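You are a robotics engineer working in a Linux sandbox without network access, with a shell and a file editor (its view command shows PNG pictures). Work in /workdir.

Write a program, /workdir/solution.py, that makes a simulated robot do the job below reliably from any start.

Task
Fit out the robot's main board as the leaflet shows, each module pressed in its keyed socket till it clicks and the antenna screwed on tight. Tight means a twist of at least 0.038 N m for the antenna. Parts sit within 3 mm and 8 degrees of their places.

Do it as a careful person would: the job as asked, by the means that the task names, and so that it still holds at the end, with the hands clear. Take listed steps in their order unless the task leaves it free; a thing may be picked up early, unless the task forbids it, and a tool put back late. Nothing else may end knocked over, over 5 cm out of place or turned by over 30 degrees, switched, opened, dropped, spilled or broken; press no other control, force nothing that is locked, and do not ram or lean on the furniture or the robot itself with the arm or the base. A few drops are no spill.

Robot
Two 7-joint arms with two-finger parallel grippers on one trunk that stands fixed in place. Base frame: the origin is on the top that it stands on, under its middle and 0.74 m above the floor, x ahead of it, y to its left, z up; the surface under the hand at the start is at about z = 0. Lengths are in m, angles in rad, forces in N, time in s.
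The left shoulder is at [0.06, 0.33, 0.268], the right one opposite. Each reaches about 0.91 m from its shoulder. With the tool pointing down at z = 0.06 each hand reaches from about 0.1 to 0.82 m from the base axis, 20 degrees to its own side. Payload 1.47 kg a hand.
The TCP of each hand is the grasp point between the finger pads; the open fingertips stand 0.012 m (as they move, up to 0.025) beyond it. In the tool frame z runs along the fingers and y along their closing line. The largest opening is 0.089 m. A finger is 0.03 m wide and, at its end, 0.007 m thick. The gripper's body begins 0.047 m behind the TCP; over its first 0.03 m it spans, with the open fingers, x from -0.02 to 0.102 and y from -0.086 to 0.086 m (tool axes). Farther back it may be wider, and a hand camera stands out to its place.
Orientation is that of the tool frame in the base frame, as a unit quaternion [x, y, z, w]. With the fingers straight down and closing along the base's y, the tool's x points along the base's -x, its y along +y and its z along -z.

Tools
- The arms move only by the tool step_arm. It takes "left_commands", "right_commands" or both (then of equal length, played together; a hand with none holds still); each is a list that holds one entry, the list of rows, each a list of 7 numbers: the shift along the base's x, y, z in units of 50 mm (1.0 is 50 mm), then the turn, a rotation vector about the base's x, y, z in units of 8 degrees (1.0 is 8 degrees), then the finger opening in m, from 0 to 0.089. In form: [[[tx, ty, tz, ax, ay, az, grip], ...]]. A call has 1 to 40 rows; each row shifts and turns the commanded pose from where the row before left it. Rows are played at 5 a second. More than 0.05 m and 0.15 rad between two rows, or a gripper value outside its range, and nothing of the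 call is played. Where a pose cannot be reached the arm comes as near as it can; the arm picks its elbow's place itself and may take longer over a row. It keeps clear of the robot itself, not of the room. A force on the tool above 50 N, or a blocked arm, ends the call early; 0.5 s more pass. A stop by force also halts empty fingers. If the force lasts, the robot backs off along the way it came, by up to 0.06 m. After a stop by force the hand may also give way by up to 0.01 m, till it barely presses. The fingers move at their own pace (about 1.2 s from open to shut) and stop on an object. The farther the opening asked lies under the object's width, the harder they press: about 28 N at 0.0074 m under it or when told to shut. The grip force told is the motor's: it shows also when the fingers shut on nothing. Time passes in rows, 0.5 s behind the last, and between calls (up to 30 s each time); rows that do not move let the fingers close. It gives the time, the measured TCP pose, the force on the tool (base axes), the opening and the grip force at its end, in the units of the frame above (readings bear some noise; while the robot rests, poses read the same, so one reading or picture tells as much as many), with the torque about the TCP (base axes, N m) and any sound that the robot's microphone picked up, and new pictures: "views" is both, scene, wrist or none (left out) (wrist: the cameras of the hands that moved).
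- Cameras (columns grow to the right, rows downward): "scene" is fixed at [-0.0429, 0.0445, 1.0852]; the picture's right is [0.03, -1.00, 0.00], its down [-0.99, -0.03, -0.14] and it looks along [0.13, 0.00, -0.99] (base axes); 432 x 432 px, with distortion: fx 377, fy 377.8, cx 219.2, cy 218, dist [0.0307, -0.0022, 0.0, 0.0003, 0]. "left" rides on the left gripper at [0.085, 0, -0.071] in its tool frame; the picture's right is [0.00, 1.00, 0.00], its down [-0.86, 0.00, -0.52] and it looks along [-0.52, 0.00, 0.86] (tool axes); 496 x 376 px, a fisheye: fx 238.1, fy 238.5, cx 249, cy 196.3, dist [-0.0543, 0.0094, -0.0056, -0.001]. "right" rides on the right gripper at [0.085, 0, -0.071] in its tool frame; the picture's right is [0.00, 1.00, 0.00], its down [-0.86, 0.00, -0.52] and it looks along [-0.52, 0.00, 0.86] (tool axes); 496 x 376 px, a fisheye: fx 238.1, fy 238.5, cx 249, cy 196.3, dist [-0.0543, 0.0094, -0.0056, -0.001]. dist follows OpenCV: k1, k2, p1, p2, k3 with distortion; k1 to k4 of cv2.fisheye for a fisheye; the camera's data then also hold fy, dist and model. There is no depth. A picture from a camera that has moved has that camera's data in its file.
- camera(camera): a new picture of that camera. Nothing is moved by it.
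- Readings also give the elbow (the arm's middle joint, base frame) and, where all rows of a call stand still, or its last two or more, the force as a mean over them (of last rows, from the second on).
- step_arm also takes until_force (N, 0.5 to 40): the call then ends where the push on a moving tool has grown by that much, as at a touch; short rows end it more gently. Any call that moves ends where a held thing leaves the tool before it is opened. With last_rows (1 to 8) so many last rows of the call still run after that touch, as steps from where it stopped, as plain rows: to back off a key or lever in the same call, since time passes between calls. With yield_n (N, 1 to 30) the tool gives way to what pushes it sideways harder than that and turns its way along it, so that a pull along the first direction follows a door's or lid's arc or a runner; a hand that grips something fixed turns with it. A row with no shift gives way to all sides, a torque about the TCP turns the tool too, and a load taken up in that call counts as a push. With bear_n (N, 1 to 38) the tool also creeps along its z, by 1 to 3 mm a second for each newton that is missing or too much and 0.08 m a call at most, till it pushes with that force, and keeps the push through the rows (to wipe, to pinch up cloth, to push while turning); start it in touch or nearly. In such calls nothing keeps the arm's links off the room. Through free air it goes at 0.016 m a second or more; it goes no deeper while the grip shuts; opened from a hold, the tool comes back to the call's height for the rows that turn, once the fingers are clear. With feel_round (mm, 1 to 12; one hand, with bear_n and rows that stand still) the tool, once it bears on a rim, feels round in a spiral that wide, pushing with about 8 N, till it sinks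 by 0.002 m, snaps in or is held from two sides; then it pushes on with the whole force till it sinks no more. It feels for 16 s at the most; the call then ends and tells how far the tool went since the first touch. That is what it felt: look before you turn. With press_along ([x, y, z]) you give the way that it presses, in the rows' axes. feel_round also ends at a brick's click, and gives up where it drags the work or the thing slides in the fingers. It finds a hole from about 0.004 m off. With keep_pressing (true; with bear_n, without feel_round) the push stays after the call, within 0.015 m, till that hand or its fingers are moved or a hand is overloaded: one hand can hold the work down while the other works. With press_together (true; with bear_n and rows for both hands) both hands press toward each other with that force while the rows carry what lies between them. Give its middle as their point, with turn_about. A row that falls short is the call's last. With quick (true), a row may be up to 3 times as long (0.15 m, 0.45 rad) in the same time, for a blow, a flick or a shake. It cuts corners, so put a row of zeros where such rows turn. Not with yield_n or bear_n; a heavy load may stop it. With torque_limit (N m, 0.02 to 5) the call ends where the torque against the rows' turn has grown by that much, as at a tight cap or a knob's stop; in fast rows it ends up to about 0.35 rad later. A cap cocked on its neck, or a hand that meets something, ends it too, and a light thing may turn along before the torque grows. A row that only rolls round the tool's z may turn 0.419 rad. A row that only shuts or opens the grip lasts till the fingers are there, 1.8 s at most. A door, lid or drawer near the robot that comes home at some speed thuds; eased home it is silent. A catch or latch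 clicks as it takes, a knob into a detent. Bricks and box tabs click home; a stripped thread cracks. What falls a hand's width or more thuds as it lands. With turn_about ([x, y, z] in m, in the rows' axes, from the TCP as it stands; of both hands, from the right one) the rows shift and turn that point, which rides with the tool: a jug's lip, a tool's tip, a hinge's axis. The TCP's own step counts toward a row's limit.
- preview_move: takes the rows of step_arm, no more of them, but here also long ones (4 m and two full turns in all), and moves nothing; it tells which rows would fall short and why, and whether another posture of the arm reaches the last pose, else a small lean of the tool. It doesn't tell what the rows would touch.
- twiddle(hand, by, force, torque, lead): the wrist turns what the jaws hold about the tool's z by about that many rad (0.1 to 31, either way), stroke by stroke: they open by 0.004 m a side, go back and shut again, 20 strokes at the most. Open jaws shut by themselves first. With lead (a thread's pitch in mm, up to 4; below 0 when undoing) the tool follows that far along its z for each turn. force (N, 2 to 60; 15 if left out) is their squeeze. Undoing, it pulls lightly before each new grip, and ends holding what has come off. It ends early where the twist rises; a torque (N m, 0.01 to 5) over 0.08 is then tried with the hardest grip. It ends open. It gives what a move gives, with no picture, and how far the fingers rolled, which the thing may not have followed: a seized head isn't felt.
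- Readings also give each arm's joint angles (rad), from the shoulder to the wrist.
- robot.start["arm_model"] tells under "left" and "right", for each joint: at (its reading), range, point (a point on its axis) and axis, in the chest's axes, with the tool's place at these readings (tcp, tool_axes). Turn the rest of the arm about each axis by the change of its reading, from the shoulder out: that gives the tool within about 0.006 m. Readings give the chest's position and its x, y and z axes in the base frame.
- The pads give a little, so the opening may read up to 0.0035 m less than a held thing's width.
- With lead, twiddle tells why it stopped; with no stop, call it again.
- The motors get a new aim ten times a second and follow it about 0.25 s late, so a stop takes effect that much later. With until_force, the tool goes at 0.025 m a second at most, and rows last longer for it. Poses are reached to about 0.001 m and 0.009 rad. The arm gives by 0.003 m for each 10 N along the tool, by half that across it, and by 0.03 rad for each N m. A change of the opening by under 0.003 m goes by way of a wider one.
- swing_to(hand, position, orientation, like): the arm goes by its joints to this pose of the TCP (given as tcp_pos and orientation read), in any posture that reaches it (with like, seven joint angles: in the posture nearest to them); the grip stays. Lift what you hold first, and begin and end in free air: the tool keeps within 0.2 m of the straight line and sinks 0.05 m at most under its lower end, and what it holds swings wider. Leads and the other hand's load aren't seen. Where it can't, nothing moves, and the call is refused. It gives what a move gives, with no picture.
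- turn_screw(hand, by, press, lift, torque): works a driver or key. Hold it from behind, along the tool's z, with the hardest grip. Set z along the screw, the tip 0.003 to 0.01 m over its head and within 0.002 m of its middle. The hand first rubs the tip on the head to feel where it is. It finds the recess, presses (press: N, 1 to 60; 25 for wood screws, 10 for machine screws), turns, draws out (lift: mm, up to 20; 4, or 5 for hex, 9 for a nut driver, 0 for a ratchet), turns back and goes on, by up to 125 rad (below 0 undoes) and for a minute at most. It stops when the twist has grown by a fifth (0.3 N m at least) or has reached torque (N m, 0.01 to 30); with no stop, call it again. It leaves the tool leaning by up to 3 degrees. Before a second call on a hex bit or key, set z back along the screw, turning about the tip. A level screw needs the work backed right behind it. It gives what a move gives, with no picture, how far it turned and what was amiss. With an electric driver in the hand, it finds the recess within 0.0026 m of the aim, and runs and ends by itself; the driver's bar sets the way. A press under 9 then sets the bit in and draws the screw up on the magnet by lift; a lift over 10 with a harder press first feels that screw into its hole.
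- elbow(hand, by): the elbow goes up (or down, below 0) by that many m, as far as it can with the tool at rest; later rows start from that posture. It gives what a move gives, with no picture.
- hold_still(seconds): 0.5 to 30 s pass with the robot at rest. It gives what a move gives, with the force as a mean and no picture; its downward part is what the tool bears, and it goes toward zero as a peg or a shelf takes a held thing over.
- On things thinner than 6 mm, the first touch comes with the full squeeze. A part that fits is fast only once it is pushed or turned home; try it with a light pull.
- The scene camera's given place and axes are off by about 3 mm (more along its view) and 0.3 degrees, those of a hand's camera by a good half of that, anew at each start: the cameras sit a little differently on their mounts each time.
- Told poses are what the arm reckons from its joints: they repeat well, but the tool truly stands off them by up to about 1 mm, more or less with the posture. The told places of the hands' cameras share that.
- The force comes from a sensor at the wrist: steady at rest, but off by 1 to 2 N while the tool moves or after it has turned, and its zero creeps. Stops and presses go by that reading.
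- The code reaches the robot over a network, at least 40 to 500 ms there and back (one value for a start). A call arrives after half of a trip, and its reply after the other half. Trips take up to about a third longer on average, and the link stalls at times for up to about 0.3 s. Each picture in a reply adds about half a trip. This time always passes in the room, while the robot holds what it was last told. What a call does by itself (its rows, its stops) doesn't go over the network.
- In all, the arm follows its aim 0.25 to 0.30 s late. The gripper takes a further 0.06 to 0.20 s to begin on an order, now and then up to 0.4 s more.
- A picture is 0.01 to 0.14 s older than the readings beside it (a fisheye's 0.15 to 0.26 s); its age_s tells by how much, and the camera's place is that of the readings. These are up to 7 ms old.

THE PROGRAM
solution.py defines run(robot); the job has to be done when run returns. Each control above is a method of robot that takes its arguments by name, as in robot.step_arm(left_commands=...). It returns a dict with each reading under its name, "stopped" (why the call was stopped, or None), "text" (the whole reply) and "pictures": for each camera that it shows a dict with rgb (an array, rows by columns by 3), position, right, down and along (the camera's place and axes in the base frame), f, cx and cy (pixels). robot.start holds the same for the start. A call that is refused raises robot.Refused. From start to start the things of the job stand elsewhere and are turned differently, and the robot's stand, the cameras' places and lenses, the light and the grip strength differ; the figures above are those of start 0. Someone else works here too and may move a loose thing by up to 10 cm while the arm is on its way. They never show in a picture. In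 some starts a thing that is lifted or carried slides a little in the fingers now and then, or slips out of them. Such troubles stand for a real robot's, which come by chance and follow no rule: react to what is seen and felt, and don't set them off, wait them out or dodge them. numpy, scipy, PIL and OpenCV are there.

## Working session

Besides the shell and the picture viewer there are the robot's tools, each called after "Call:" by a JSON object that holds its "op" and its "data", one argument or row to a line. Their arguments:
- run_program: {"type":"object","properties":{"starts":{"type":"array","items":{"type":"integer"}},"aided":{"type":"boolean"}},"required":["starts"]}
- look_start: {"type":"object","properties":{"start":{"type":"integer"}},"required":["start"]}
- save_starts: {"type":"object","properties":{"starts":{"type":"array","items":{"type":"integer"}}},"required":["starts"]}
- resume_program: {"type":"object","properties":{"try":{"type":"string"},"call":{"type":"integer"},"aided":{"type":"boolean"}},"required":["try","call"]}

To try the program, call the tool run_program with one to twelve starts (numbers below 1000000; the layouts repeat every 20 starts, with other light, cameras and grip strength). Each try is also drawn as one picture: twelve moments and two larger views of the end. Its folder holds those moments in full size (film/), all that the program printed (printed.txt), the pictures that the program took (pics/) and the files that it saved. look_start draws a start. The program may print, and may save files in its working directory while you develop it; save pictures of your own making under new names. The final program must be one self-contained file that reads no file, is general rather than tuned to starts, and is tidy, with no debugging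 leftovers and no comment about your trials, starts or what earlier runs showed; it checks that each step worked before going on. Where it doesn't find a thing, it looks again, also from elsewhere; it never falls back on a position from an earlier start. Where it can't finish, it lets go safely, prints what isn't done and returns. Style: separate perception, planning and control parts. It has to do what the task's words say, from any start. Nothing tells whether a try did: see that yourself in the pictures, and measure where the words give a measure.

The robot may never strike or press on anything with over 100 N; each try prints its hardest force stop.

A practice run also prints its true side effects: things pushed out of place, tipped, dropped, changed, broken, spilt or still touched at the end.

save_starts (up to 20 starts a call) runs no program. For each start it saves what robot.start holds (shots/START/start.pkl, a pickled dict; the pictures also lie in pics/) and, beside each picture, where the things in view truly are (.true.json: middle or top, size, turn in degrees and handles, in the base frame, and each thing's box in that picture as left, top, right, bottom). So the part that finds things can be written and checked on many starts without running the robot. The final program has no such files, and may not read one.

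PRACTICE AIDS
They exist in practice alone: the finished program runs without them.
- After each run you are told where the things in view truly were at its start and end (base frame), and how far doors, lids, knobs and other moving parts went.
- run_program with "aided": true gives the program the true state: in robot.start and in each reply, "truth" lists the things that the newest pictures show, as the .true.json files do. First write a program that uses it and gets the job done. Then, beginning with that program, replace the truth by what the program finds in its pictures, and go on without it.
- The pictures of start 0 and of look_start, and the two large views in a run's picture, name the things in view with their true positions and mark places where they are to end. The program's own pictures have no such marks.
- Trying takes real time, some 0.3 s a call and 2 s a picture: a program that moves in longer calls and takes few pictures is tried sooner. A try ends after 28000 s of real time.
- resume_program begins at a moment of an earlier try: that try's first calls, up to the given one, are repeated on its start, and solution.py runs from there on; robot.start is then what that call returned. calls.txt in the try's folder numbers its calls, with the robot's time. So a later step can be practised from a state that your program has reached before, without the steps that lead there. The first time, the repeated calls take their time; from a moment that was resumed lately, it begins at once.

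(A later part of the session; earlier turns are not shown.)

Call:
{"op": "run_program", "data": {
  "starts": [140,141,142,143,144,145,146,147,148,149]
}}

```text
start 140: the program ran to its end; ended at 1111 s after 356 calls; force stops 0; side effects: none; picture: runs/045_start140/film.png
truly, at the start (base frame, m): gyro module middle [0.034, 0.186, 0.008], turned -126.0 degrees; processor board middle [0.23, -0.395, 0.013], turned -40.0 degrees; fuse middle [0.076, 0.093, 0.014], turned 81.0 degrees; fuse middle [0.418, 0.024, 0.014], turned -80.0 degrees; relay middle [0.119, -0.186, 0.014], turned -47.0 degrees; capacitor middle [0.411, -0.085, 0.023], turned -95.0 degrees; capacitor middle [0.12, -0.033, 0.023], turned -165.0 degrees; driver card middle [0.151, 0.139, 0.021], turned -119.0 degrees; driver card middle [0.289, 0.334, 0.025], turned 107.0 degrees; driver card middle [0.289, 0.123, 0.008], turned -90.0 degrees; driver card middle [0.381, 0.114, 0.021], turned 87.0 degrees; radio module middle [0.254, -0.116, 0.014], turned -44.0 degrees; antenna middle [0.252, -0.299, 0.038], turned -90.0 degrees; leaflet middle [0.548, 0.122, 0.133], turned -87.0 degrees
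truly, at the end (base frame, m): processor board middle [0.284, 0.0, 0.04], turned -90.0 degrees; fuse middle [0.22, 0.037, 0.041], turned 89.0 degrees; fuse middle [0.22, 0.0, 0.04], turned -90.0 degrees; relay middle [0.222, -0.036, 0.041], turned -92.0 degrees; capacitor middle [0.344, -0.024, 0.05], turned -89.0 degrees; capacitor middle [0.344, 0.024, 0.05], turned -89.0 degrees; driver card middle [0.255, 0.065, 0.048], turned -90.0 degrees; driver card middle [0.305, -0.064, 0.047], turned -89.0 degrees; driver card middle [0.254, -0.064, 0.048], turned -90.0 degrees; driver card middle [0.305, 0.064, 0.047], turned -90.0 degrees; radio module middle [0.292, 0.0, 0.06], turned -93.0 degrees; antenna middle [0.292, 0.0, 0.095], turned -121.0 degrees
The gyro module is in its place.
The processor board is in its place.
The relay is in its place.
The fuse is in its place.
The fuse is in its place.
The capacitor is in its place.
The capacitor is in its place.
The driver card is in its place.
The driver card is in its place.
The driver card is in its place.
The driver card is in its place.
The radio module is in its place.
The antenna is in its place.
The main board is fitted out.

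start 141: the program ran to its end; ended at 1510 s after 538 calls; force stops 0; side effects: none; picture: runs/045_start141/film.png
truly, at the start (base frame, m): gyro module middle [0.291, -0.188, 0.012], turned -61.0 degrees; processor board middle [0.446, -0.181, 0.013], turned -140.0 degrees; fuse middle [0.428, 0.112, 0.004], turned 29.0 degrees; fuse middle [0.468, 0.285, 0.014], turned -42.0 degrees; relay middle [0.278, -0.436, 0.014], turned -101.0 degrees; capacitor middle [0.134, -0.166, 0.023], turned -178.0 degrees; capacitor middle [0.557, -0.229, 0.023], turned 63.0 degrees; driver card middle [0.228, 0.252, 0.006], turned -26.0 degrees; driver card middle [0.251, 0.176, 0.025], turned -13.0 degrees; driver card middle [0.359, 0.065, 0.021], turned -117.0 degrees; driver card middle [0.314, 0.07, 0.023], turned 17.0 degrees; radio module middle [0.202, -0.237, 0.011], turned -99.0 degrees; antenna middle [0.302, -0.349, 0.038], turned -90.0 degrees; leaflet middle [0.617, 0.039, 0.133], turned -85.0 degrees
truly, at the end (base frame, m): processor board middle [0.334, -0.05, 0.04], turned -90.0 degrees; fuse middle [0.27, -0.014, 0.04], turned 90.0 degrees; fuse middle [0.27, -0.05, 0.04], turned 90.0 degrees; relay middle [0.272, -0.086, 0.041], turned -90.0 degrees; capacitor middle [0.394, -0.026, 0.05], turned -89.0 degrees; capacitor middle [0.394, -0.074, 0.05], turned -89.0 degrees; driver card middle [0.304, -0.114, 0.048], turned -90.0 degrees; driver card middle [0.356, -0.114, 0.048], turned -90.0 degrees; driver card middle [0.355, 0.014, 0.047], turned -90.0 degrees; driver card middle [0.305, 0.015, 0.048], turned -90.0 degrees; radio module middle [0.342, -0.049, 0.06], turned -90.0 degrees; antenna middle [0.356, -0.172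, 0.006], turned 107.0 degrees
The gyro module is in its place.
Setback: the processor board has slid in the fingers.
The processor board is in its place.
Setback: something nearby has moved.
The relay is in its place.
The fuse is in its place.
Setback: the fuse has slipped out of the fingers.
The fuse is in its place.
The capacitor is in its place.
The capacitor is in its place.
The driver card is in its place.
The driver card is in its place.
The driver card is in its place.
Setback: the driver card has slid in the fingers.
The driver card is in its place.
The radio module is in its place.
Setback: the antenna has slipped out of the fingers.
Setback: there is no way to take hold of the antenna.
Setback: there is no way to take hold of the antenna.
Setback: there is no way to take hold of the antenna.
Setback: there is no way to take hold of the antenna.
Setback: there is no way to take hold of the antenna.
Setback: there is no way to take hold of the antenna.
Setback: there is no way to take hold of the antenna.
Setback: there is no way to take hold of the antenna.
Setback: there is no way to take hold of the antenna.
Setback: there is no way to take hold of the antenna.
Setback: there is no way to take hold of the antenna.
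Setback: there is no way to take hold of the antenna.
Setback: there is no way to take hold of the antenna.
Setback: there is no way to take hold of the antenna.
Setback: there is no way to take hold of the antenna.
Setback: there is no way to take hold of the antenna.
Setback: there is no way to take hold of the antenna.
Setback: there is no way to take hold of the antenna.
Setback: there is no way to take hold of the antenna.
Setback: there is no way to take hold of the antenna.
Setback: there is no way to take hold of the antenna.
Giving up: too many tries at the same step.
Not done: 1 x antenna, tightening the antenna.

start 142: the program ran to its end; ended at 1391 s after 536 calls; force stops 0; side effects: none; picture: runs/045_start142/film.png
truly, at the start (base frame, m): gyro module middle [0.016, 0.108, 0.008], turned 66.0 degrees; processor board middle [0.324, -0.277, 0.015], turned 178.0 degrees; fuse middle [0.109, 0.19, 0.004], turned -97.0 degrees; fuse middle [0.168, 0.112, 0.014], turned 154.0 degrees; relay middle [0.173, -0.406, 0.014], turned -113.0 degrees; capacitor middle [0.026, -0.248, 0.023], turned -25.0 degrees; capacitor middle [0.354, -0.128, 0.023], turned -73.0 degrees; driver card middle [0.228, 0.12, 0.011], turned 84.0 degrees; driver card middle [0.352, 0.355, 0.021], turned 170.0 degrees; driver card middle [0.084, 0.005, 0.021], turned 37.0 degrees; driver card middle [0.081, 0.166, 0.021], turned -136.0 degrees; radio module middle [0.218, -0.413, 0.013], turned -167.0 degrees; antenna middle [0.202, -0.299, 0.038], turned -90.0 degrees; leaflet middle [0.495, 0.014, 0.133], turned -91.0 degrees
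truly, at the end (base frame, m): processor board middle [0.234, 0.0, 0.04], turned -90.0 degrees; fuse middle [0.17, 0.037, 0.041], turned -91.0 degrees; fuse middle [0.17, 0.001, 0.041], turned -91.0 degrees; relay middle [0.172, -0.036, 0.041], turned -90.0 degrees; capacitor middle [0.294, -0.024, 0.05], turned -89.0 degrees; capacitor middle [0.294, 0.024, 0.05], turned -89.0 degrees; driver card middle [0.205, 0.064, 0.047], turned -90.0 degrees; driver card middle [0.205, -0.064, 0.047], turned -90.0 degrees; driver card middle [0.254, 0.064, 0.048], turned -90.0 degrees; driver card middle [0.255, -0.064, 0.047], turned -90.0 degrees; radio module middle [0.242, 0.0, 0.06], turned -93.0 degrees; antenna middle [0.242, 0.0, 0.094], turned -98.0 degrees
The gyro module is in its place.
The processor board is in its place.
The relay is in its place.
Setback: the fuse does not go into its socket.
Setback: the fuse has slid in the fingers.
Setback: the fuse has slid in the fingers.
The fuse is in its place.
The fuse is in its place.
The capacitor is in its place.
The capacitor is in its place.
The driver card is in its place.
The driver card is in its place.
The driver card is in its place.
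The driver card is in its place.
The radio module is in its place.
The antenna is in its place.
The main board is fitted out.

start 143: the program ran to its end; ended at 966 s after 341 calls; force stops 0; side effects: none; picture: runs/045_start143/film.png
truly, at the start (base frame, m): gyro module middle [0.209, -0.117, 0.008], turned 124.0 degrees; processor board middle [0.214, -0.438, 0.013], turned 106.0 degrees; fuse middle [0.366, 0.06, 0.007], turned 179.0 degrees; fuse middle [0.47, 0.118, 0.014], turned 94.0 degrees; relay middle [0.21, -0.248, 0.014], turned 33.0 degrees; capacitor middle [0.319, 0.069, 0.023], turned 135.0 degrees; capacitor middle [0.476, -0.245, 0.023], turned 142.0 degrees; driver card middle [0.079, 0.149, 0.021], turned -86.0 degrees; driver card middle [0.441, 0.301, 0.021], turned 111.0 degrees; driver card middle [0.45, 0.237, 0.021], turned 146.0 degrees; driver card middle [0.161, 0.042, 0.021], turned -147.0 degrees; radio module middle [0.161, -0.037, 0.013], turned -175.0 degrees; antenna middle [0.302, -0.349, 0.038], turned -90.0 degrees; leaflet middle [0.627, 0.016, 0.133], turned -86.0 degrees
truly, at the end (base frame, m): processor board middle [0.334, -0.05, 0.04], turned -90.0 degrees; fuse middle [0.27, -0.049, 0.041], turned -90.0 degrees; fuse middle [0.27, -0.014, 0.04], turned 90.0 degrees; relay middle [0.272, -0.086, 0.041], turned -90.0 degrees; capacitor middle [0.394, -0.026, 0.05], turned -89.0 degrees; capacitor middle [0.394, -0.074, 0.05], turned -90.0 degrees; driver card middle [0.305, 0.014, 0.047], turned -89.0 degrees; driver card middle [0.304, -0.113, 0.048], turned -90.0 degrees; driver card middle [0.355, -0.114, 0.047], turned -89.0 degrees; driver card middle [0.354, 0.015,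 0.048], turned -90.0 degrees; radio module middle [0.342, -0.05, 0.06], turned -93.0 degrees; antenna middle [0.341, -0.051, 0.095], turned 2.0 degrees
The gyro module is in its place.
The processor board is in its place.
The relay is in its place.
The fuse is in its place.
The fuse is in its place.
The capacitor is in its place.
The capacitor is in its place.
The driver card is in its place.
The driver card is in its place.
The driver card is in its place.
The driver card is in its place.
The radio module is in its place.
The antenna is in its place.
The main board is fitted out.

start 144: the program ran to its end; ended at 1177 s after 441 calls; force stops 0; side effects: none; picture: runs/045_start144/film.png
truly, at the start (base frame, m): gyro module middle [0.22, 0.033, 0.008], turned 40.0 degrees; processor board middle [0.312, -0.673, 0.013], turned 126.0 degrees; fuse middle [0.384, -0.132, 0.004], turned 9.0 degrees; fuse middle [0.121, 0.005, 0.014], turned 107.0 degrees; relay middle [0.162, -0.239, 0.014], turned 78.0 degrees; capacitor middle [0.37, -0.369, 0.023], turned 52.0 degrees; capacitor middle [0.125, -0.584, 0.023], turned -85.0 degrees; driver card middle [0.226, -0.04, 0.021], turned 81.0 degrees; driver card middle [0.477, -0.068, 0.021], turned 44.0 degrees; driver card middle [0.541, 0.012, 0.021], turned 12.0 degrees; driver card middle [0.142, -0.182, 0.021], turned -150.0 degrees; radio module middle [0.187, -0.358, 0.013], turned -94.0 degrees; antenna middle [0.302, -0.549, 0.038], turned -90.0 degrees; leaflet middle [0.628, -0.266, 0.133], turned -85.0 degrees
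truly, at the end (base frame, m): processor board middle [0.334, -0.25, 0.04], turned -90.0 degrees; fuse middle [0.27, -0.249, 0.041], turned -89.0 degrees; fuse middle [0.27, -0.213, 0.041], turned -92.0 degrees; relay middle [0.272, -0.286, 0.041], turned -90.0 degrees; capacitor middle [0.394, -0.226, 0.05], turned -89.0 degrees; capacitor middle [0.394, -0.274, 0.05], turned -89.0 degrees; driver card middle [0.355, -0.185, 0.048], turned -90.0 degrees; driver card middle [0.305, -0.186, 0.047], turned -90.0 degrees; driver card middle [0.305, -0.314, 0.048], turned -90.0 degrees; driver card middle [0.355, -0.313, 0.047], turned -90.0 degrees; radio module middle [0.342, -0.25, 0.06], turned -92.0 degrees; antenna middle [0.342, -0.25, 0.095], turned 77.0 degrees
The gyro module is in its place.
The processor board is in its place.
The relay is in its place.
The fuse is in its place.
The fuse is in its place.
The capacitor is in its place.
The capacitor is in its place.
The driver card is in its place.
Setback: the driver card has slipped out of the fingers.
The driver card is in its place.
The driver card is in its place.
The driver card is in its place.
The radio module is in its place.
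The antenna is in its place.
The main board is fitted out.

start 145: the program ran to its end; ended at 868 s after 312 calls; force stops 0; side effects: none; picture: runs/045_start145/film.png
truly, at the start (base frame, m): gyro module middle [0.227, -0.169, 0.008], turned -62.0 degrees; processor board middle [0.17, -0.36, 0.013], turned 67.0 degrees; fuse middle [0.124, 0.196, 0.014], turned -70.0 degrees; fuse middle [0.408, 0.182, 0.014], turned -12.0 degrees; relay middle [0.425, -0.243, 0.014], turned 64.0 degrees; capacitor middle [0.299, -0.449, 0.023], turned 101.0 degrees; capacitor middle [0.238, -0.489, 0.023], turned -70.0 degrees; driver card middle [0.411, 0.282, 0.021], turned -97.0 degrees; driver card middle [0.091, -0.003, 0.021], turned 45.0 degrees; driver card middle [0.275, 0.077, 0.021], turned 94.0 degrees; driver card middle [0.324, 0.331, 0.021], turned -58.0 degrees; radio module middle [0.36, -0.467, 0.013], turned 94.0 degrees; antenna middle [0.252, -0.349, 0.038], turned -90.0 degrees; leaflet middle [0.569, 0.016, 0.133], turned -85.0 degrees
truly, at the end (base frame, m): processor board middle [0.284, -0.05, 0.04], turned -90.0 degrees; fuse middle [0.22, -0.05, 0.04], turned 90.0 degrees; fuse middle [0.22, -0.014, 0.04], turned -90.0 degrees; relay middle [0.222, -0.086, 0.041], turned -89.0 degrees; capacitor middle [0.344, -0.026, 0.05], turned -89.0 degrees; capacitor middle [0.344, -0.074, 0.05], turned -91.0 degrees; driver card middle [0.255, -0.114, 0.047], turned -90.0 degrees; driver card middle [0.304, -0.114, 0.049], turned -89.0 degrees; driver card middle [0.305, 0.014, 0.047], turned -89.0 degrees; driver card middle [0.255, 0.014, 0.047], turned -90.0 degrees; radio module middle [0.292, -0.05, 0.06],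 turned -92.0 degrees; antenna middle [0.292, -0.05, 0.094], turned 37.0 degrees
The gyro module is in its place.
The processor board is in its place.
The relay is in its place.
The fuse is in its place.
The fuse is in its place.
The capacitor is in its place.
The capacitor is in its place.
The driver card is in its place.
The driver card is in its place.
The driver card is in its place.
The driver card is in its place.
The radio module is in its place.
The antenna is in its place.
The main board is fitted out.

start 146: the program ran to its end; ended at 1056 s after 342 calls; force stops 0; side effects: none; picture: runs/045_start146/film.png
truly, at the start (base frame, m): gyro module middle [0.5, 0.219, 0.008], turned 159.0 degrees; processor board middle [0.164, -0.257, 0.013], turned -126.0 degrees; fuse middle [0.43, 0.214, 0.004], turned 92.0 degrees; fuse middle [0.481, 0.302, 0.014], turned -21.0 degrees; relay middle [0.479, -0.184, 0.014], turned -171.0 degrees; capacitor middle [0.195, -0.003, 0.012], turned 56.0 degrees; capacitor middle [0.283, -0.435, 0.023], turned 94.0 degrees; driver card middle [0.144, 0.203, 0.021], turned 137.0 degrees; driver card middle [0.163, 0.294, 0.021], turned -87.0 degrees; driver card middle [0.218, 0.102, 0.021], turned 157.0 degrees; driver card middle [0.205, 0.245, 0.021], turned 20.0 degrees; radio module middle [0.462, -0.096, 0.013], turned 115.0 degrees; antenna middle [0.302, -0.349, 0.038], turned -90.0 degrees; leaflet middle [0.634, -0.051, 0.133], turned -95.0 degrees
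truly, at the end (base frame, m): fuse middle [0.27, -0.014, 0.04], turned -89.0 degrees
The gyro module is in its place.
Setback: something nearby has moved.
The processor board is in its place.
The relay is in its place.
The fuse is in its place.
The fuse is in its place.
The capacitor is in its place.
The capacitor is in its place.
The driver card is in its place.
The driver card is in its place.
The driver card is in its place.
Setback: the driver card has slipped out of the fingers.
The driver card is in its place.
The radio module is in its place.
The antenna is in its place.
The main board is fitted out.

start 147: the program ran to its end; ended at 1219 s after 409 calls; force stops 0; side effects: none; picture: runs/045_start147/film.png
truly, at the start (base frame, m): gyro module middle [0.186, 0.08, 0.008], turned -141.0 degrees; processor board middle [0.341, -0.474, 0.013], turned -76.0 degrees; fuse middle [0.23, 0.32, 0.014], turned -12.0 degrees; fuse middle [0.311, 0.058, 0.014], turned -171.0 degrees; relay middle [0.431, -0.265, 0.011], turned -92.0 degrees; capacitor middle [0.179, -0.126, 0.023], turned 56.0 degrees; capacitor middle [0.464, -0.103, 0.023], turned 165.0 degrees; driver card middle [0.089, 0.132, 0.021], turned 49.0 degrees; driver card middle [0.435, 0.217, 0.006], turned -177.0 degrees; driver card middle [0.457, 0.326, 0.021], turned -113.0 degrees; driver card middle [0.462, 0.193, 0.021], turned 122.0 degrees; radio module middle [0.336, -0.163, 0.011], turned 73.0 degrees; antenna middle [0.302, -0.349, 0.038], turned -90.0 degrees; leaflet middle [0.61, 0.018, 0.133], turned -90.0 degrees
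truly, at the end (base frame, m): processor board middle [0.334, -0.05, 0.04], turned -90.0 degrees; fuse middle [0.27, -0.014, 0.04], turned 90.0 degrees; fuse middle [0.27, -0.05, 0.04], turned -90.0 degrees; relay middle [0.272, -0.086, 0.041], turned -90.0 degrees; capacitor middle [0.394, -0.026, 0.05], turned -89.0 degrees; capacitor middle [0.394, -0.074, 0.05], turned -89.0 degrees; driver card middle [0.355, -0.114, 0.047], turned -90.0 degrees; driver card middle [0.305, 0.014, 0.047], turned -91.0 degrees; driver card middle [0.305, -0.114, 0.047], turned -90.0 degrees; driver card middle [0.355, 0.015, 0.048], turned -90.0 degrees; radio module middle [0.342, -0.05, 0.06], turned -93.0 degrees; antenna middle [0.342, -0.05, 0.095], turned -23.0 degrees
The gyro module is in its place.
The processor board is in its place.
Setback: the relay has slipped out of the fingers.
Setback: the relay has slid in the fingers.
The relay is in its place.
The fuse is in its place.
The fuse is in its place.
The capacitor is in its place.
The capacitor is in its place.
The driver card is in its place.
The driver card is in its place.
The driver card is in its place.
The driver card is in its place.
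The radio module is in its place.
The antenna is in its place.
The main board is fitted out.

start 148: the program ran to its end; ended at 1051 s after 385 calls; force stops 0; side effects: none; picture: runs/045_start148/film.png
truly, at the start (base frame, m): gyro module middle [0.175, 0.147, 0.008], turned 36.0 degrees; processor board middle [0.447, -0.2, 0.013], turned 92.0 degrees; fuse middle [0.308, 0.381, 0.018], turned 4.0 degrees; fuse middle [0.182, 0.062, 0.014], turned -166.0 degrees; relay middle [0.156, -0.245, 0.014], turned 30.0 degrees; capacitor middle [0.17, -0.051, 0.023], turned -65.0 degrees; capacitor middle [0.576, -0.203, 0.023], turned -65.0 degrees; driver card middle [0.241, 0.313, 0.023], turned -98.0 degrees; driver card middle [0.427, 0.19, 0.021], turned 178.0 degrees; driver card middle [0.435, 0.317, 0.006], turned 46.0 degrees; driver card middle [0.427, 0.367, 0.008], turned 0.0 degrees; radio module middle [0.106, -0.158, 0.013], turned 77.0 degrees; antenna middle [0.302, -0.249, 0.038], turned -90.0 degrees; leaflet middle [0.6, 0.115, 0.133], turned -79.0 degrees
truly, at the end (base frame, m): processor board middle [0.334, 0.05, 0.04], turned -90.0 degrees; fuse middle [0.27, 0.086, 0.04], turned -90.0 degrees; fuse middle [0.27, 0.05, 0.04], turned 90.0 degrees; relay middle [0.272, 0.014, 0.041], turned -89.0 degrees; capacitor middle [0.394, 0.026, 0.05], turned -86.0 degrees; capacitor middle [0.394, 0.074, 0.05], turned -90.0 degrees; driver card middle [0.305, 0.115, 0.048], turned -89.0 degrees; driver card middle [0.355, 0.114, 0.047], turned -90.0 degrees; driver card middle [0.306, -0.013, 0.048], turned -90.0 degrees; driver card middle [0.355, -0.014, 0.047], turned -90.0 degrees; radio module middle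 [0.342, 0.05, 0.06], turned -93.0 degrees; antenna middle [0.342, 0.05, 0.094], turned 15.0 degrees
Setback: the gyro module is not as it was seen before.
The gyro module is in its place.
Setback: something nearby has moved.
The processor board is in its place.
The relay is in its place.
The fuse is in its place.
The fuse is in its place.
The capacitor is in its place.
The capacitor is in its place.
The driver card is in its place.
The driver card is in its place.
Setback: the driver card has slipped out of the fingers.
The driver card is in its place.
The driver card is in its place.
The radio module is in its place.
The antenna is in its place.
The main board is fitted out.

start 149: the program ran to its end; ended at 818 s after 286 calls; force stops 0; side effects: none; picture: runs/045_start149/film.png
truly, at the start (base frame, m): gyro module middle [0.393, -0.079, 0.008], turned 95.0 degrees; processor board middle [0.504, -0.228, 0.013], turned 95.0 degrees; fuse middle [0.091, 0.189, 0.014], turned -119.0 degrees; fuse middle [0.461, 0.206, 0.014], turned -135.0 degrees; relay middle [0.253, -0.098, 0.018], turned -95.0 degrees; capacitor middle [0.164, -0.107, 0.023], turned -83.0 degrees; capacitor middle [0.183, 0.034, 0.023], turned -39.0 degrees; driver card middle [0.523, 0.341, 0.021], turned 15.0 degrees; driver card middle [0.467, 0.098, 0.021], turned -172.0 degrees; driver card middle [0.195, 0.126, 0.021], turned 102.0 degrees; driver card middle [0.129, 0.139, 0.021], turned 35.0 degrees; radio module middle [0.479, -0.026, 0.013], turned -85.0 degrees; antenna middle [0.302, -0.249, 0.038], turned -90.0 degrees; leaflet middle [0.636, 0.063, 0.133], turned -98.0 degrees
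truly, at the end (base frame, m): processor board middle [0.334, 0.05, 0.04], turned -90.0 degrees; fuse middle [0.27, 0.05, 0.042], turned -90.0 degrees; fuse middle [0.27, 0.086, 0.04], turned -90.0 degrees; relay middle [0.272, 0.014, 0.041], turned -89.0 degrees; capacitor middle [0.394, 0.026, 0.05], turned -89.0 degrees; capacitor middle [0.394, 0.074, 0.05], turned -89.0 degrees; driver card middle [0.305, -0.014, 0.047], turned -89.0 degrees; driver card middle [0.355, -0.013, 0.047], turned -90.0 degrees; driver card middle [0.355, 0.114, 0.047], turned -91.0 degrees; driver card middle [0.305, 0.114, 0.047], turned -90.0 degrees; radio module middle [0.342, 0.05, 0.06], turned -92.0 degrees; antenna middle [0.342, 0.05, 0.094], turned 76.0 degrees
The gyro module is in its place.
The processor board is in its place.
The relay is in its place.
The fuse is in its place.
The fuse is in its place.
The capacitor is in its place.
The capacitor is in its place.
The driver card is in its place.
The driver card is in its place.
The driver card is in its place.
The driver card is in its place.
The radio module is in its place.
The antenna is in its place.
The main board is fitted out.
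```

```bash
cd /workdir; ls runs/045_start141 runs/045_start141/pics | tail -20; ls runs/045_start146/pics | tail -8; cat mont.py | head -20
```

```text
576_right.json
576_right.png
578_right.json
578_right.png
580_right.json
580_right.png
582_right.json
582_right.png
585_right.json
585_right.png
587_right.json
587_right.png
589_right.json
589_right.png
591_right.json
591_right.png
593_right.json
593_right.png
595_right.json
595_right.png
379_right.json
379_right.png
381_right.json
381_right.png
382_right.json
382_right.png
390_right.json
390_right.png
import cv2, numpy as np, sys
def mont(files, out, scale=2, cols=2, crop=None):
    ims=[]
    for f in files:
        im=cv2.imread(f) if isinstance(f,str) else f
        if crop: im=im[crop[1]:crop[3],crop[0]:crop[2]]
        ims.append(cv2.resize(im,None,fx=scale,fy=scale,interpolation=cv2.INTER_CUBIC) if scale!=1 else im)
    h=max(i.shape[0] for i in ims); w=max(i.shape[1] for i in ims)
    ims=[cv2.copyMakeBorder(i,0,h-i.shape[0],0,w-i.shape[1],cv2.BORDER_CONSTANT) for i in ims]
    while len(ims)%cols: ims.append(np.zeros_like(ims[0]))
    cv2.imwrite(out,np.vstack([np.hstack(ims[i:i+cols]) for i in range(0,len(ims),cols)]))
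if __name__=='__main__':
    mont(sys.argv[4:],sys.argv[1],float(sys.argv[2]),int(sys.argv[3]))
```

View /workdir/runs/045_start141/film.png

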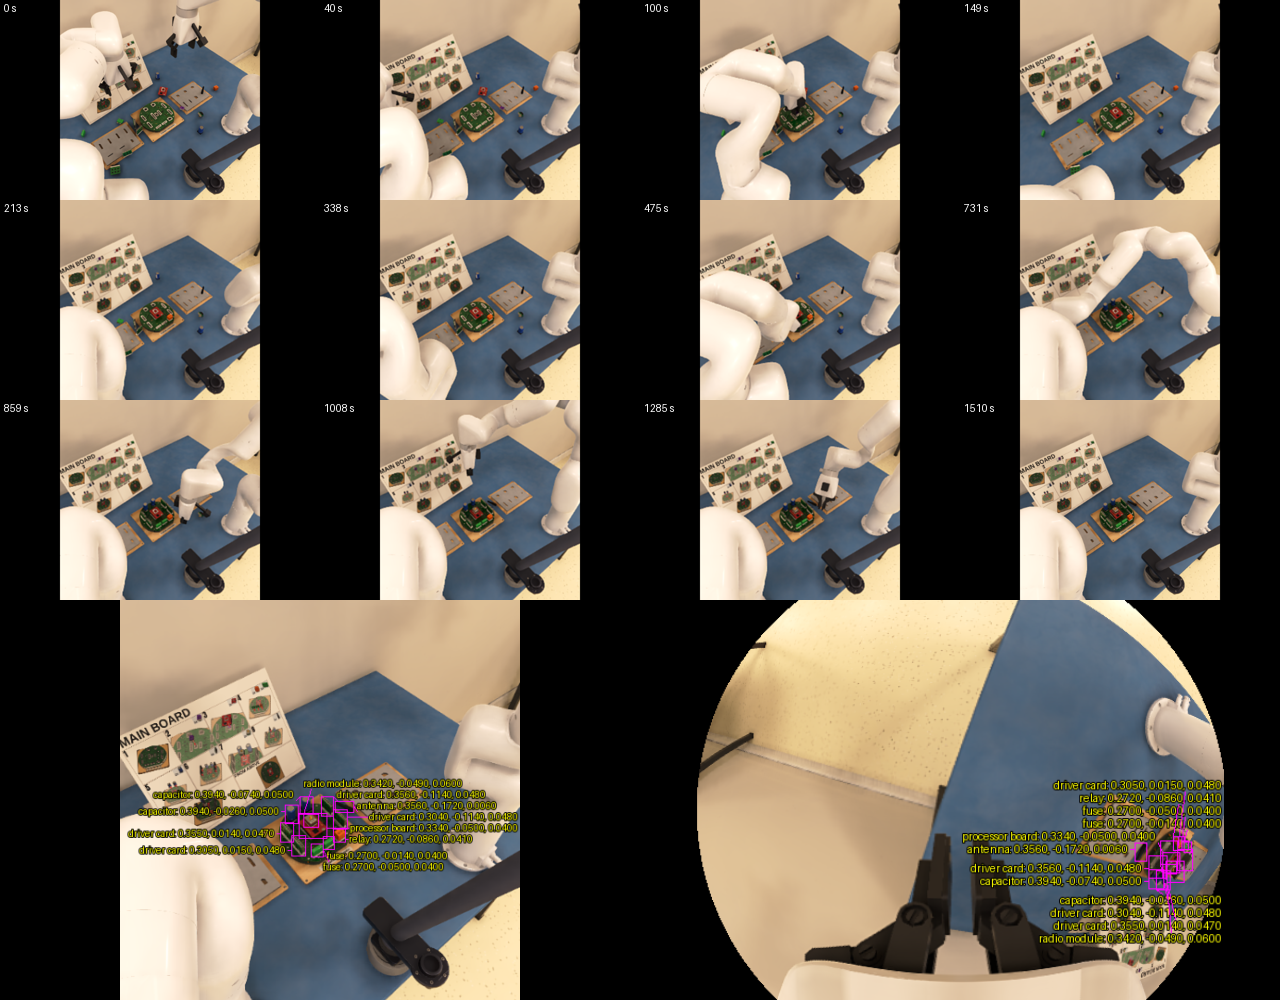

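```bash
cd /workdir && python3 mont.py v/a.png 1 3 runs/045_start141/pics/{587,589,591,593,595}_right.png runs/045_start146/pics/390_right.png; cat src/55_grasp_planning.py
```

```text
# ======================================================================================
# Planning: how to take hold of a part, and where to bring it
# ======================================================================================

LEAST_GAP, PLANNED_GAP, AMPLE_GAP = 0.4 * MM, 1.2 * MM, 6 * MM
LEAST_BITE = 3.2 * MM
FINGER_PLAYS = (7 * MM, 4.5 * MM, 2.5 * MM)
STEEPEST, STEEPEST_SEATING = 61 * DEG, 36 * DEG
SHOULDER_BERTH, FINGER_BERTH = 0.045, 0.032
MOST_EFFORT = 40000
TABLE_TOP = Obstacles([TABLE_BLOCK])


@dataclass(eq=False)
class Grasp:
    """The tool's pose in a part's frame, and the faces that it squeezes."""
    tool: Pose
    grip: Grip


@dataclass(eq=False)
class Access:
    """Where the hand takes or leaves a part, how wide it opens there, and its straight way out."""
    tool: Pose
    opening: float
    way_out: np.ndarray

    @property
    def outside(self):
        return self.tool.shifted(self.way_out)


@dataclass(eq=False)
class Pick:
    arm: Kinematics
    grasp: Grasp
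    access: Access
    moves: int


@dataclass(eq=False)
class Drop:
    """Where a held part is to go: into a seat, or else onto the mat."""
    pose: Pose
    access: Access
    seat: int | None = None


def cheapest_first(candidates, complete, slack=0.0):
    """Yield (cost, result) by rising cost. Candidates are (cost so far, item); `complete` gives the rest."""
    done = []
    for count, (bound, item) in enumerate(sorted(candidates, key=lambda candidate: candidate[0])):
        while done and done[0][0] <= bound + slack:
            yield heapq.heappop(done)[::2]
        extra, result = complete(item)
        if extra < math.inf:
            heapq.heappush(done, (bound + extra, count, result))
    yield from (entry[::2] for entry in sorted(done))


def cheapest(options):
    return next(options, (math.inf, None))


def gap_cost(gap):
    return 1.2 * MM / np.clip(gap, 0.1 * MM, AMPLE_GAP) - 0.2


def tilt_of(tool):
    return angle_between(tool.R[:, 2], -Z)


def tool_turns(grip):
    """The tool's rotations in the part's frame that close along the grip's axis."""
    closing, a, b = np.roll(rotation(Z * grip.turn), -grip.axis, axis=1).T
    for angle, y in itertools.product(np.arange(0, 360, 5) * DEG, (closing, -closing)):
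        z = math.cos(angle) * a + math.sin(angle) * b
        yield np.array([np.cross(y, z), y, z]).T


@functools.lru_cache(maxsize=None)
def stages(kind):
    """The ways to put a part down, in groups: those from which it takes one move to seat it, two, and so on."""
    def linked(downs, goals, grips):
        return [down for down in downs if any(
            angle_between(down, goal) < 105 * DEG and max(abs(down @ grip.closing), abs(goal @ grip.closing)) < 0.3
            for goal in goals for grip in grips)]

    left = [down for down in kind.rests[1:] if kind.rests_firmly(down)]
    groups = [[-Z] if kind.stands else linked(left, [-Z], [grip for grip in kind.grips if grip.seats])]
    while groups[-1]:
        left = [down for down in left if all(down is not other for other in groups[-1])]
        groups.append(linked(left, groups[-1], [grip for grip in kind.grips if grip.tips]))
    return groups[:-1]


def holds(grip, R, poses, seating, shoulders):
    """(cost, place of the TCP) for a tool turned by R, with its fingertips above z = 0 in all poses."""
    x, y, z = (grip.face @ R).T
    tips, middles = (grid.ravel() for grid in np.meshgrid(z.min() + np.arange(4, 24, 1.25) * MM,
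                                                          x.mean() + np.arange(-20, 21, 2) * MM))
    inward = np.minimum(PAD_HALF_WIDTH - np.abs(x - middles[:, None]), tips[:, None] - z)
    bite, touching = inward.max(axis=1), inward > 0
    share = touching / np.maximum(touching.sum(axis=1, keepdims=True), 1)
    centre = share @ grip.face
    span = np.sqrt(np.maximum(share @ (grip.face ** 2).sum(axis=1) - (centre ** 2).sum(axis=1), 0))
    fingertips = np.c_[middles, np.full(len(tips), y[0]), tips] @ R.T
    corners = rectangle(2 * PAD_HALF_WIDTH, grip.width + 14 * MM) @ R[:, :2].T
    gaps = np.array([pose(fingertips)[:, 2] + (corners @ pose.R[2]).min() for pose in poses])
    berth = np.min([shoulders.distances(poses[0](fingertips + corner)) for corner in corners], axis=(0, 1))
    costs = (8 * MM / np.clip(bite, MM, 14 * MM) + 3 * MM / np.clip(span, MM, 7 * MM) + gap_cost(gaps).sum(axis=0)
             + np.abs(centre @ R[:, 0] - middles) / (40 * MM) + np.maximum(0, FINGER_BERTH - berth) / (3 * MM)
             + seating * np.linalg.norm(centre[:, :2], axis=1) / (5 * MM))
    usable = (bite > LEAST_BITE * (1 + seating / 2)) & (gaps.min(axis=0) > PLANNED_GAP)
    return zip(costs[usable], (fingertips - R[:, 2] * fingertip(grip.width))[usable])


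def crowding(world, tool, opening):
    """A cost for a hand that comes so near to a shoulder that the robot may refuse to go there."""
    return (SHOULDER_BERTH - hand_body(opening).clearance(world.shoulders, tool, SHOULDER_BERTH)) / 0.02


def squeezed(grasp):
    """The grasp as it ends up once the pads have shut: the part is centred and lies flat on them."""
    grip, part = grasp.grip, grasp.tool.inverse
    centre, axis = part(grip.face.mean(axis=0)), part.R @ grip.closing
    return Grasp(part.turned(swing(axis, Y * np.sign(axis[1])), centre).shifted(-Y * centre[1]).inverse, grip)


class Planner:
    """Plans the handling of one part. A move is one pick and one drop; the last drop seats it."""

    def __init__(self, world, part, at_hand=None):
        self.world, self.part, self.kind, self.at_hand = world, part, part.kind, at_hand
        self.obstacles = {arm: world.obstacles(arm, [part]) for arm in world.arms}
        self.own_blocks = Obstacles(part.kind.blocks)
        self.effort = 0

    def rests_for(self, moves):
        """How to put the part down if it is to be seated in that many moves, this one included."""
        groups = stages(self.kind)
        return groups[min(moves - 2, len(groups) - 1)] if moves else self.kind.rests

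    def access(self, arm, pose, grasp, least=PLANNED_GAP):
        """The best way for the hand in to the part at a pose, and out with it: (cost, Access)."""
        kind, obstacles, tool, width = self.kind, self.obstacles[arm], pose @ grasp.tool, grasp.grip.width
        gap = hand_body(width).clearance(obstacles, tool, AMPLE_GAP, least)
        if gap < least:
            return math.inf, None
        tips = tool([(x, 0, fingertip(width)) for x in (-PAD_HALF_WIDTH, PAD_HALF_WIDTH)])
        rubbing = min(kind.body.clearance(obstacles, pose), MM) - 1.5 * MM

        def complete(choice):
            opening, way = choice
            length = max(0.02, (pose(kind.hull) @ way).max() - (tips @ way).min() + 0.008)
            open_gap = gap
            for shift in np.linspace(0, length, 4)[:, None] * way:
                open_gap = hand_body(opening).clearance(obstacles, tool.shifted(shift), open_gap, least)
                if open_gap < least or not kind.body.clears(obstacles, pose.shifted(shift / 2), rubbing):
                    return math.inf, None
            access = Access(tool, opening, length * way)
            return gap_cost(open_gap) + crowding(self.world, access.outside, opening), access

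        ways = [(0.0, unit(Z - tool.R[:, 1] * tool.R[2, 1]))] + [(0.2, -tool.R[:, 2])] * (tilt_of(tool) > 12 * DEG)
        return cheapest(cheapest_first([(cost + 2.5 * MM / play - 0.35, (width + 2 * play, way))
                                        for play in FINGER_PLAYS for cost, way in ways], complete))

    def picks(self, pose, moves, tries=6, wanted=None):
        """Yield picks of the part at a pose after which it can be seated in so many moves, best first."""
        goals = ([Pose(p=-Z * (PLUG_LENGTH if self.kind is not ANTENNA else MM))] if moves == 1
                 else [self.kind.resting(down, 0, 0, 0) for down in self.rests_for(moves)])
        candidates = []
        for grip, goal in itertools.product(self.kind.grips, goals):
            if moves == 1 and not grip.seats or not grip.tips and pose.R[2] @ goal.R[2] < 0.9:
                continue
            for R in tool_turns(grip):
                tilts = np.arccos(np.clip([-pose.R[2] @ R[:, 2], -goal.R[2] @ R[:, 2]], -1, 1))
                if tilts[0] < STEEPEST and tilts[1] < (STEEPEST_SEATING - 5 * DEG if moves == 1 else STEEPEST):
                    cost = (0.8 * (tilts ** 2).sum() + (moves == 1) * 5 * tilts[1]
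                            + 0.3 * (not grip.seats) + 3 * (not grip.tips))
                    candidates += [(cost + 0.3 * (arm is not self.at_hand), (arm, grip, R, goal))
                                   for arm in self.world.arms]
        options = cheapest_first(candidates, lambda choice: self.best_hold(pose, moves, *choice), slack=1.6)
        for pick in itertools.islice(filter(wanted, (pick for _, pick in options)), tries):
            if next(self.drops(pick.arm, pick.grasp, moves), None):
                yield pick

    def best_hold(self, pose, moves, arm, grip, R, goal):
        """With the tool turned by R in the part's frame: (cost, Pick)."""
        obstacles, middle = self.obstacles[arm], Pose(R, grip.face.mean(axis=0) - 0.025 * R[:, 2])
        strain = arm.strain(pose @ middle, obstacles) if self.effort < MOST_EFFORT else math.inf
        seats = []
        if moves == 1 and strain < math.inf:
            strains = [(arm.strain(seat @ middle, obstacles), seat) for _, seat in self.seats()]
            seats = [seat for cost, seat in sorted(strains, key=lambda pair: pair[0]) if cost < math.inf]
            strain += min(cost for cost, _ in strains)
        self.effort += 5
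        if strain == math.inf:
            return math.inf, None
        hand, ajar = hand_body(grip.width), hand_body(grip.width + 5 * MM)
        floor = Obstacles([TABLE_BLOCK.placed(goal.inverse)])

        def complete(place):
            self.effort += 1
            grasp = Grasp(Pose(R, place), grip)
            if not (ajar.clears(self.own_blocks, grasp.tool, 1.4 * MM) and hand.clears(floor, grasp.tool, PLANNED_GAP)):
                return math.inf, None
            cost, access = self.access(arm, pose, grasp)
            if not access:
                return math.inf, None
            cost = max(0.0, cost - gap_cost(hand.clearance(TABLE_TOP, access.tool)))
            if seats:
                self.effort += 2
                costs = (self.access(arm, seat, grasp)[0] for seat in seats)
                cost += next((cost for cost in costs if cost < math.inf), math.inf)
            return cost, Pick(arm, grasp, access, moves)

        places = holds(grip, R, (pose, goal), moves == 1, self.world.shoulders)
        slack = 0.25 + crowding(self.world, pose @ middle, grip.width)
        cost, pick = cheapest(cheapest_first(places, complete, slack))
        return cost + strain, pick

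    def seats(self):
        """The fuse between two neighbours goes in first, while the hand can still lean over the socket beside it."""
        free = self.world.free_seats(self.kind)[:1 if self.kind is FUSE else None]
        return [(seat, self.world.seat_pose(self.kind, seat) @ twin) for seat in free for twin in self.kind.twins]

    def drop_at(self, arm, grasp, gap, pose, seat=None):
        """(cost, Drop) for bringing the held part to a pose."""
        self.effort += 5
        obstacles, tool = self.obstacles[arm], pose @ grasp.tool
        strain = arm.strain(tool, obstacles)
        cost, access = self.access(arm, pose, grasp, gap) if strain < math.inf else (math.inf, None)
        if not access:
            return math.inf, None
        return cost + max(strain, arm.strain(access.outside, obstacles)), Drop(pose, access, seat)

    def drops(self, arm, grasp, moves, gap=PLANNED_GAP):
        """Yield drops of the held part after which it can be seated in time, best first.
        With 0 moves, any drop will do that brings it somewhere else."""
        if moves == 1:
            if grasp.grip.seats and tilt_of(grasp.tool) < STEEPEST_SEATING:
                options = cheapest_first([(0.0, choice) for choice in self.seats()],
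                                         lambda choice: self.drop_at(arm, grasp, gap, choice[1], choice[0]))
                yield from (drop for _, drop in options)
            return
        tried = []

        def fresh(pose):
            """Each spot gets three tries, with the part turned differently."""
            there = [other for other in tried if norm(other.p - pose.p) < 0.045]
            return len(there) < 3 and all(other.angle_to(pose) > 50 * DEG for other in there)

        def complete(pose):
            return self.drop_at(arm, grasp, gap, pose) if fresh(pose) else (math.inf, None)

        for _, drop in cheapest_first(self.layings(arm, grasp, moves, gap), complete, slack=0.5):
            if fresh(drop.pose) and self.effort < MOST_EFFORT:
                tried.append(drop.pose)
                if not moves or next(self.picks(drop.pose, moves - 1, tries=2), None):
                    yield drop

    def layings(self, arm, grasp, moves, gap):
        """Yield (cost, pose) for the ways to lay the held part on the mat. A weak grip is not to go far."""
        here = self.part.middle * (1, 1, 0)
        for down in self.rests_for(moves):
            tool = self.kind.resting(down, 0, 0, 0) @ grasp.tool
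            if tilt_of(tool) > STEEPEST + 5 * DEG or not hand_body(grasp.grip.width).clears(TABLE_TOP, tool, gap):
                continue
            wobble = 0.0 if moves or self.kind.rests_firmly(down) else 2.0
            for (cost, spot), yaw in itertools.product(self.spots(arm, moves == 2), np.arange(0, 360, 30) * DEG):
                pose = self.kind.resting(down, *spot[:2], yaw)
                way = 0.0 if grasp.grip.tips else 10 * norm(spot - here) + pose.angle_to(self.part.pose)
                if moves or norm(spot - here) > 0.05:
                    yield cost + wobble + way + tilt_of(tool), pose

    @functools.lru_cache(maxsize=8)
    def spots(self, arm, for_seating):
        """(cost, place) of roomy spots on the mat, within easy reach of this arm and of one that can seat the part."""
        places = COARSE_MAP + 0.005 * Z
        room = np.minimum(Obstacles(self.world.blocks([self.part])[1:]).distances(places).min(axis=0),
                          self.world.inside(places) - 0.06)
        stretch = {other: np.maximum(0, np.abs(other.radius(places) - 0.45) - 0.1) / 0.12 for other in self.world.arms}
        seaters = [other for other in self.world.arms if not for_seating
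                   or any(abs(other.radius(seat.p) - 0.46) < 0.25 for _, seat in self.seats())]
        worst = np.maximum(stretch[arm], np.min([stretch[other] for other in seaters or [arm]], axis=0))
        headroom = Obstacles(self.world.furniture()).distances(places + 0.08 * Z).min(axis=0)
        costs = (0.1 / np.clip(room, 0.001, 0.09) + 0.3 / np.clip(headroom, 0.001, 0.2) + 1.5 * worst ** 2
                 + np.linalg.norm(places - self.part.middle, axis=1))
        usable, chosen = (room > self.kind.shape.reach + 0.012) & (worst < 1.3), []
        while usable.any() and len(chosen) < 8:
            best = np.flatnonzero(usable)[np.argmin(costs[usable])]
            chosen.append((costs[best], places[best]))
            usable &= np.linalg.norm(places - places[best], axis=1) > 0.06
        return chosen

    def plans(self, move_counts, admits):
        """Yield ways to begin, each unlike those before it and those that missed, for each count of moves in turn."""
        offered = list(self.part.misses)

        def wanted(pick):
            self.effort += 100
            return all(pick.arm is not other.arm or pick.access.tool.angle_to(other.access.tool) > 20 * DEG
                       for other in offered) and admits(pick.arm, pick.access)

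        for moves in move_counts:
            self.effort = 0
            for pick in self.picks(self.part.pose, moves, 12 if moves == 1 else 5, wanted):
                offered.append(pick)
                yield pick


def plan_screwing(world, antenna, at_hand):
    """Yield (arm, grasp, access) for holding the antenna's nut from straight above, best first."""
    grip, options = ANTENNA.grips[0], []
    for arm, yaw in itertools.product(world.arms, np.arange(0, 360, 30) * DEG):
        obstacles = world.obstacles(arm, [antenna])
        tool = Pose(tool_rotation(yaw), antenna.pose.p + Z * (4 * MM + fingertip(grip.width)))
        grasp = Grasp(antenna.pose.inverse @ tool, grip)
        cost = arm.strain(tool, obstacles) + abs(wrap(yaw - arm.azimuth(tool.p) - math.pi)) + (arm is not at_hand)
        if cost < math.inf and hand_body(grip.width + 0.01).clears(obstacles, tool, PLANNED_GAP):
            options.append((cost, arm, grasp, Access(tool, grip.width + 0.012, 0.06 * Z)))
    for _, *option in sorted(options, key=lambda option: option[0]):
        yield option
```

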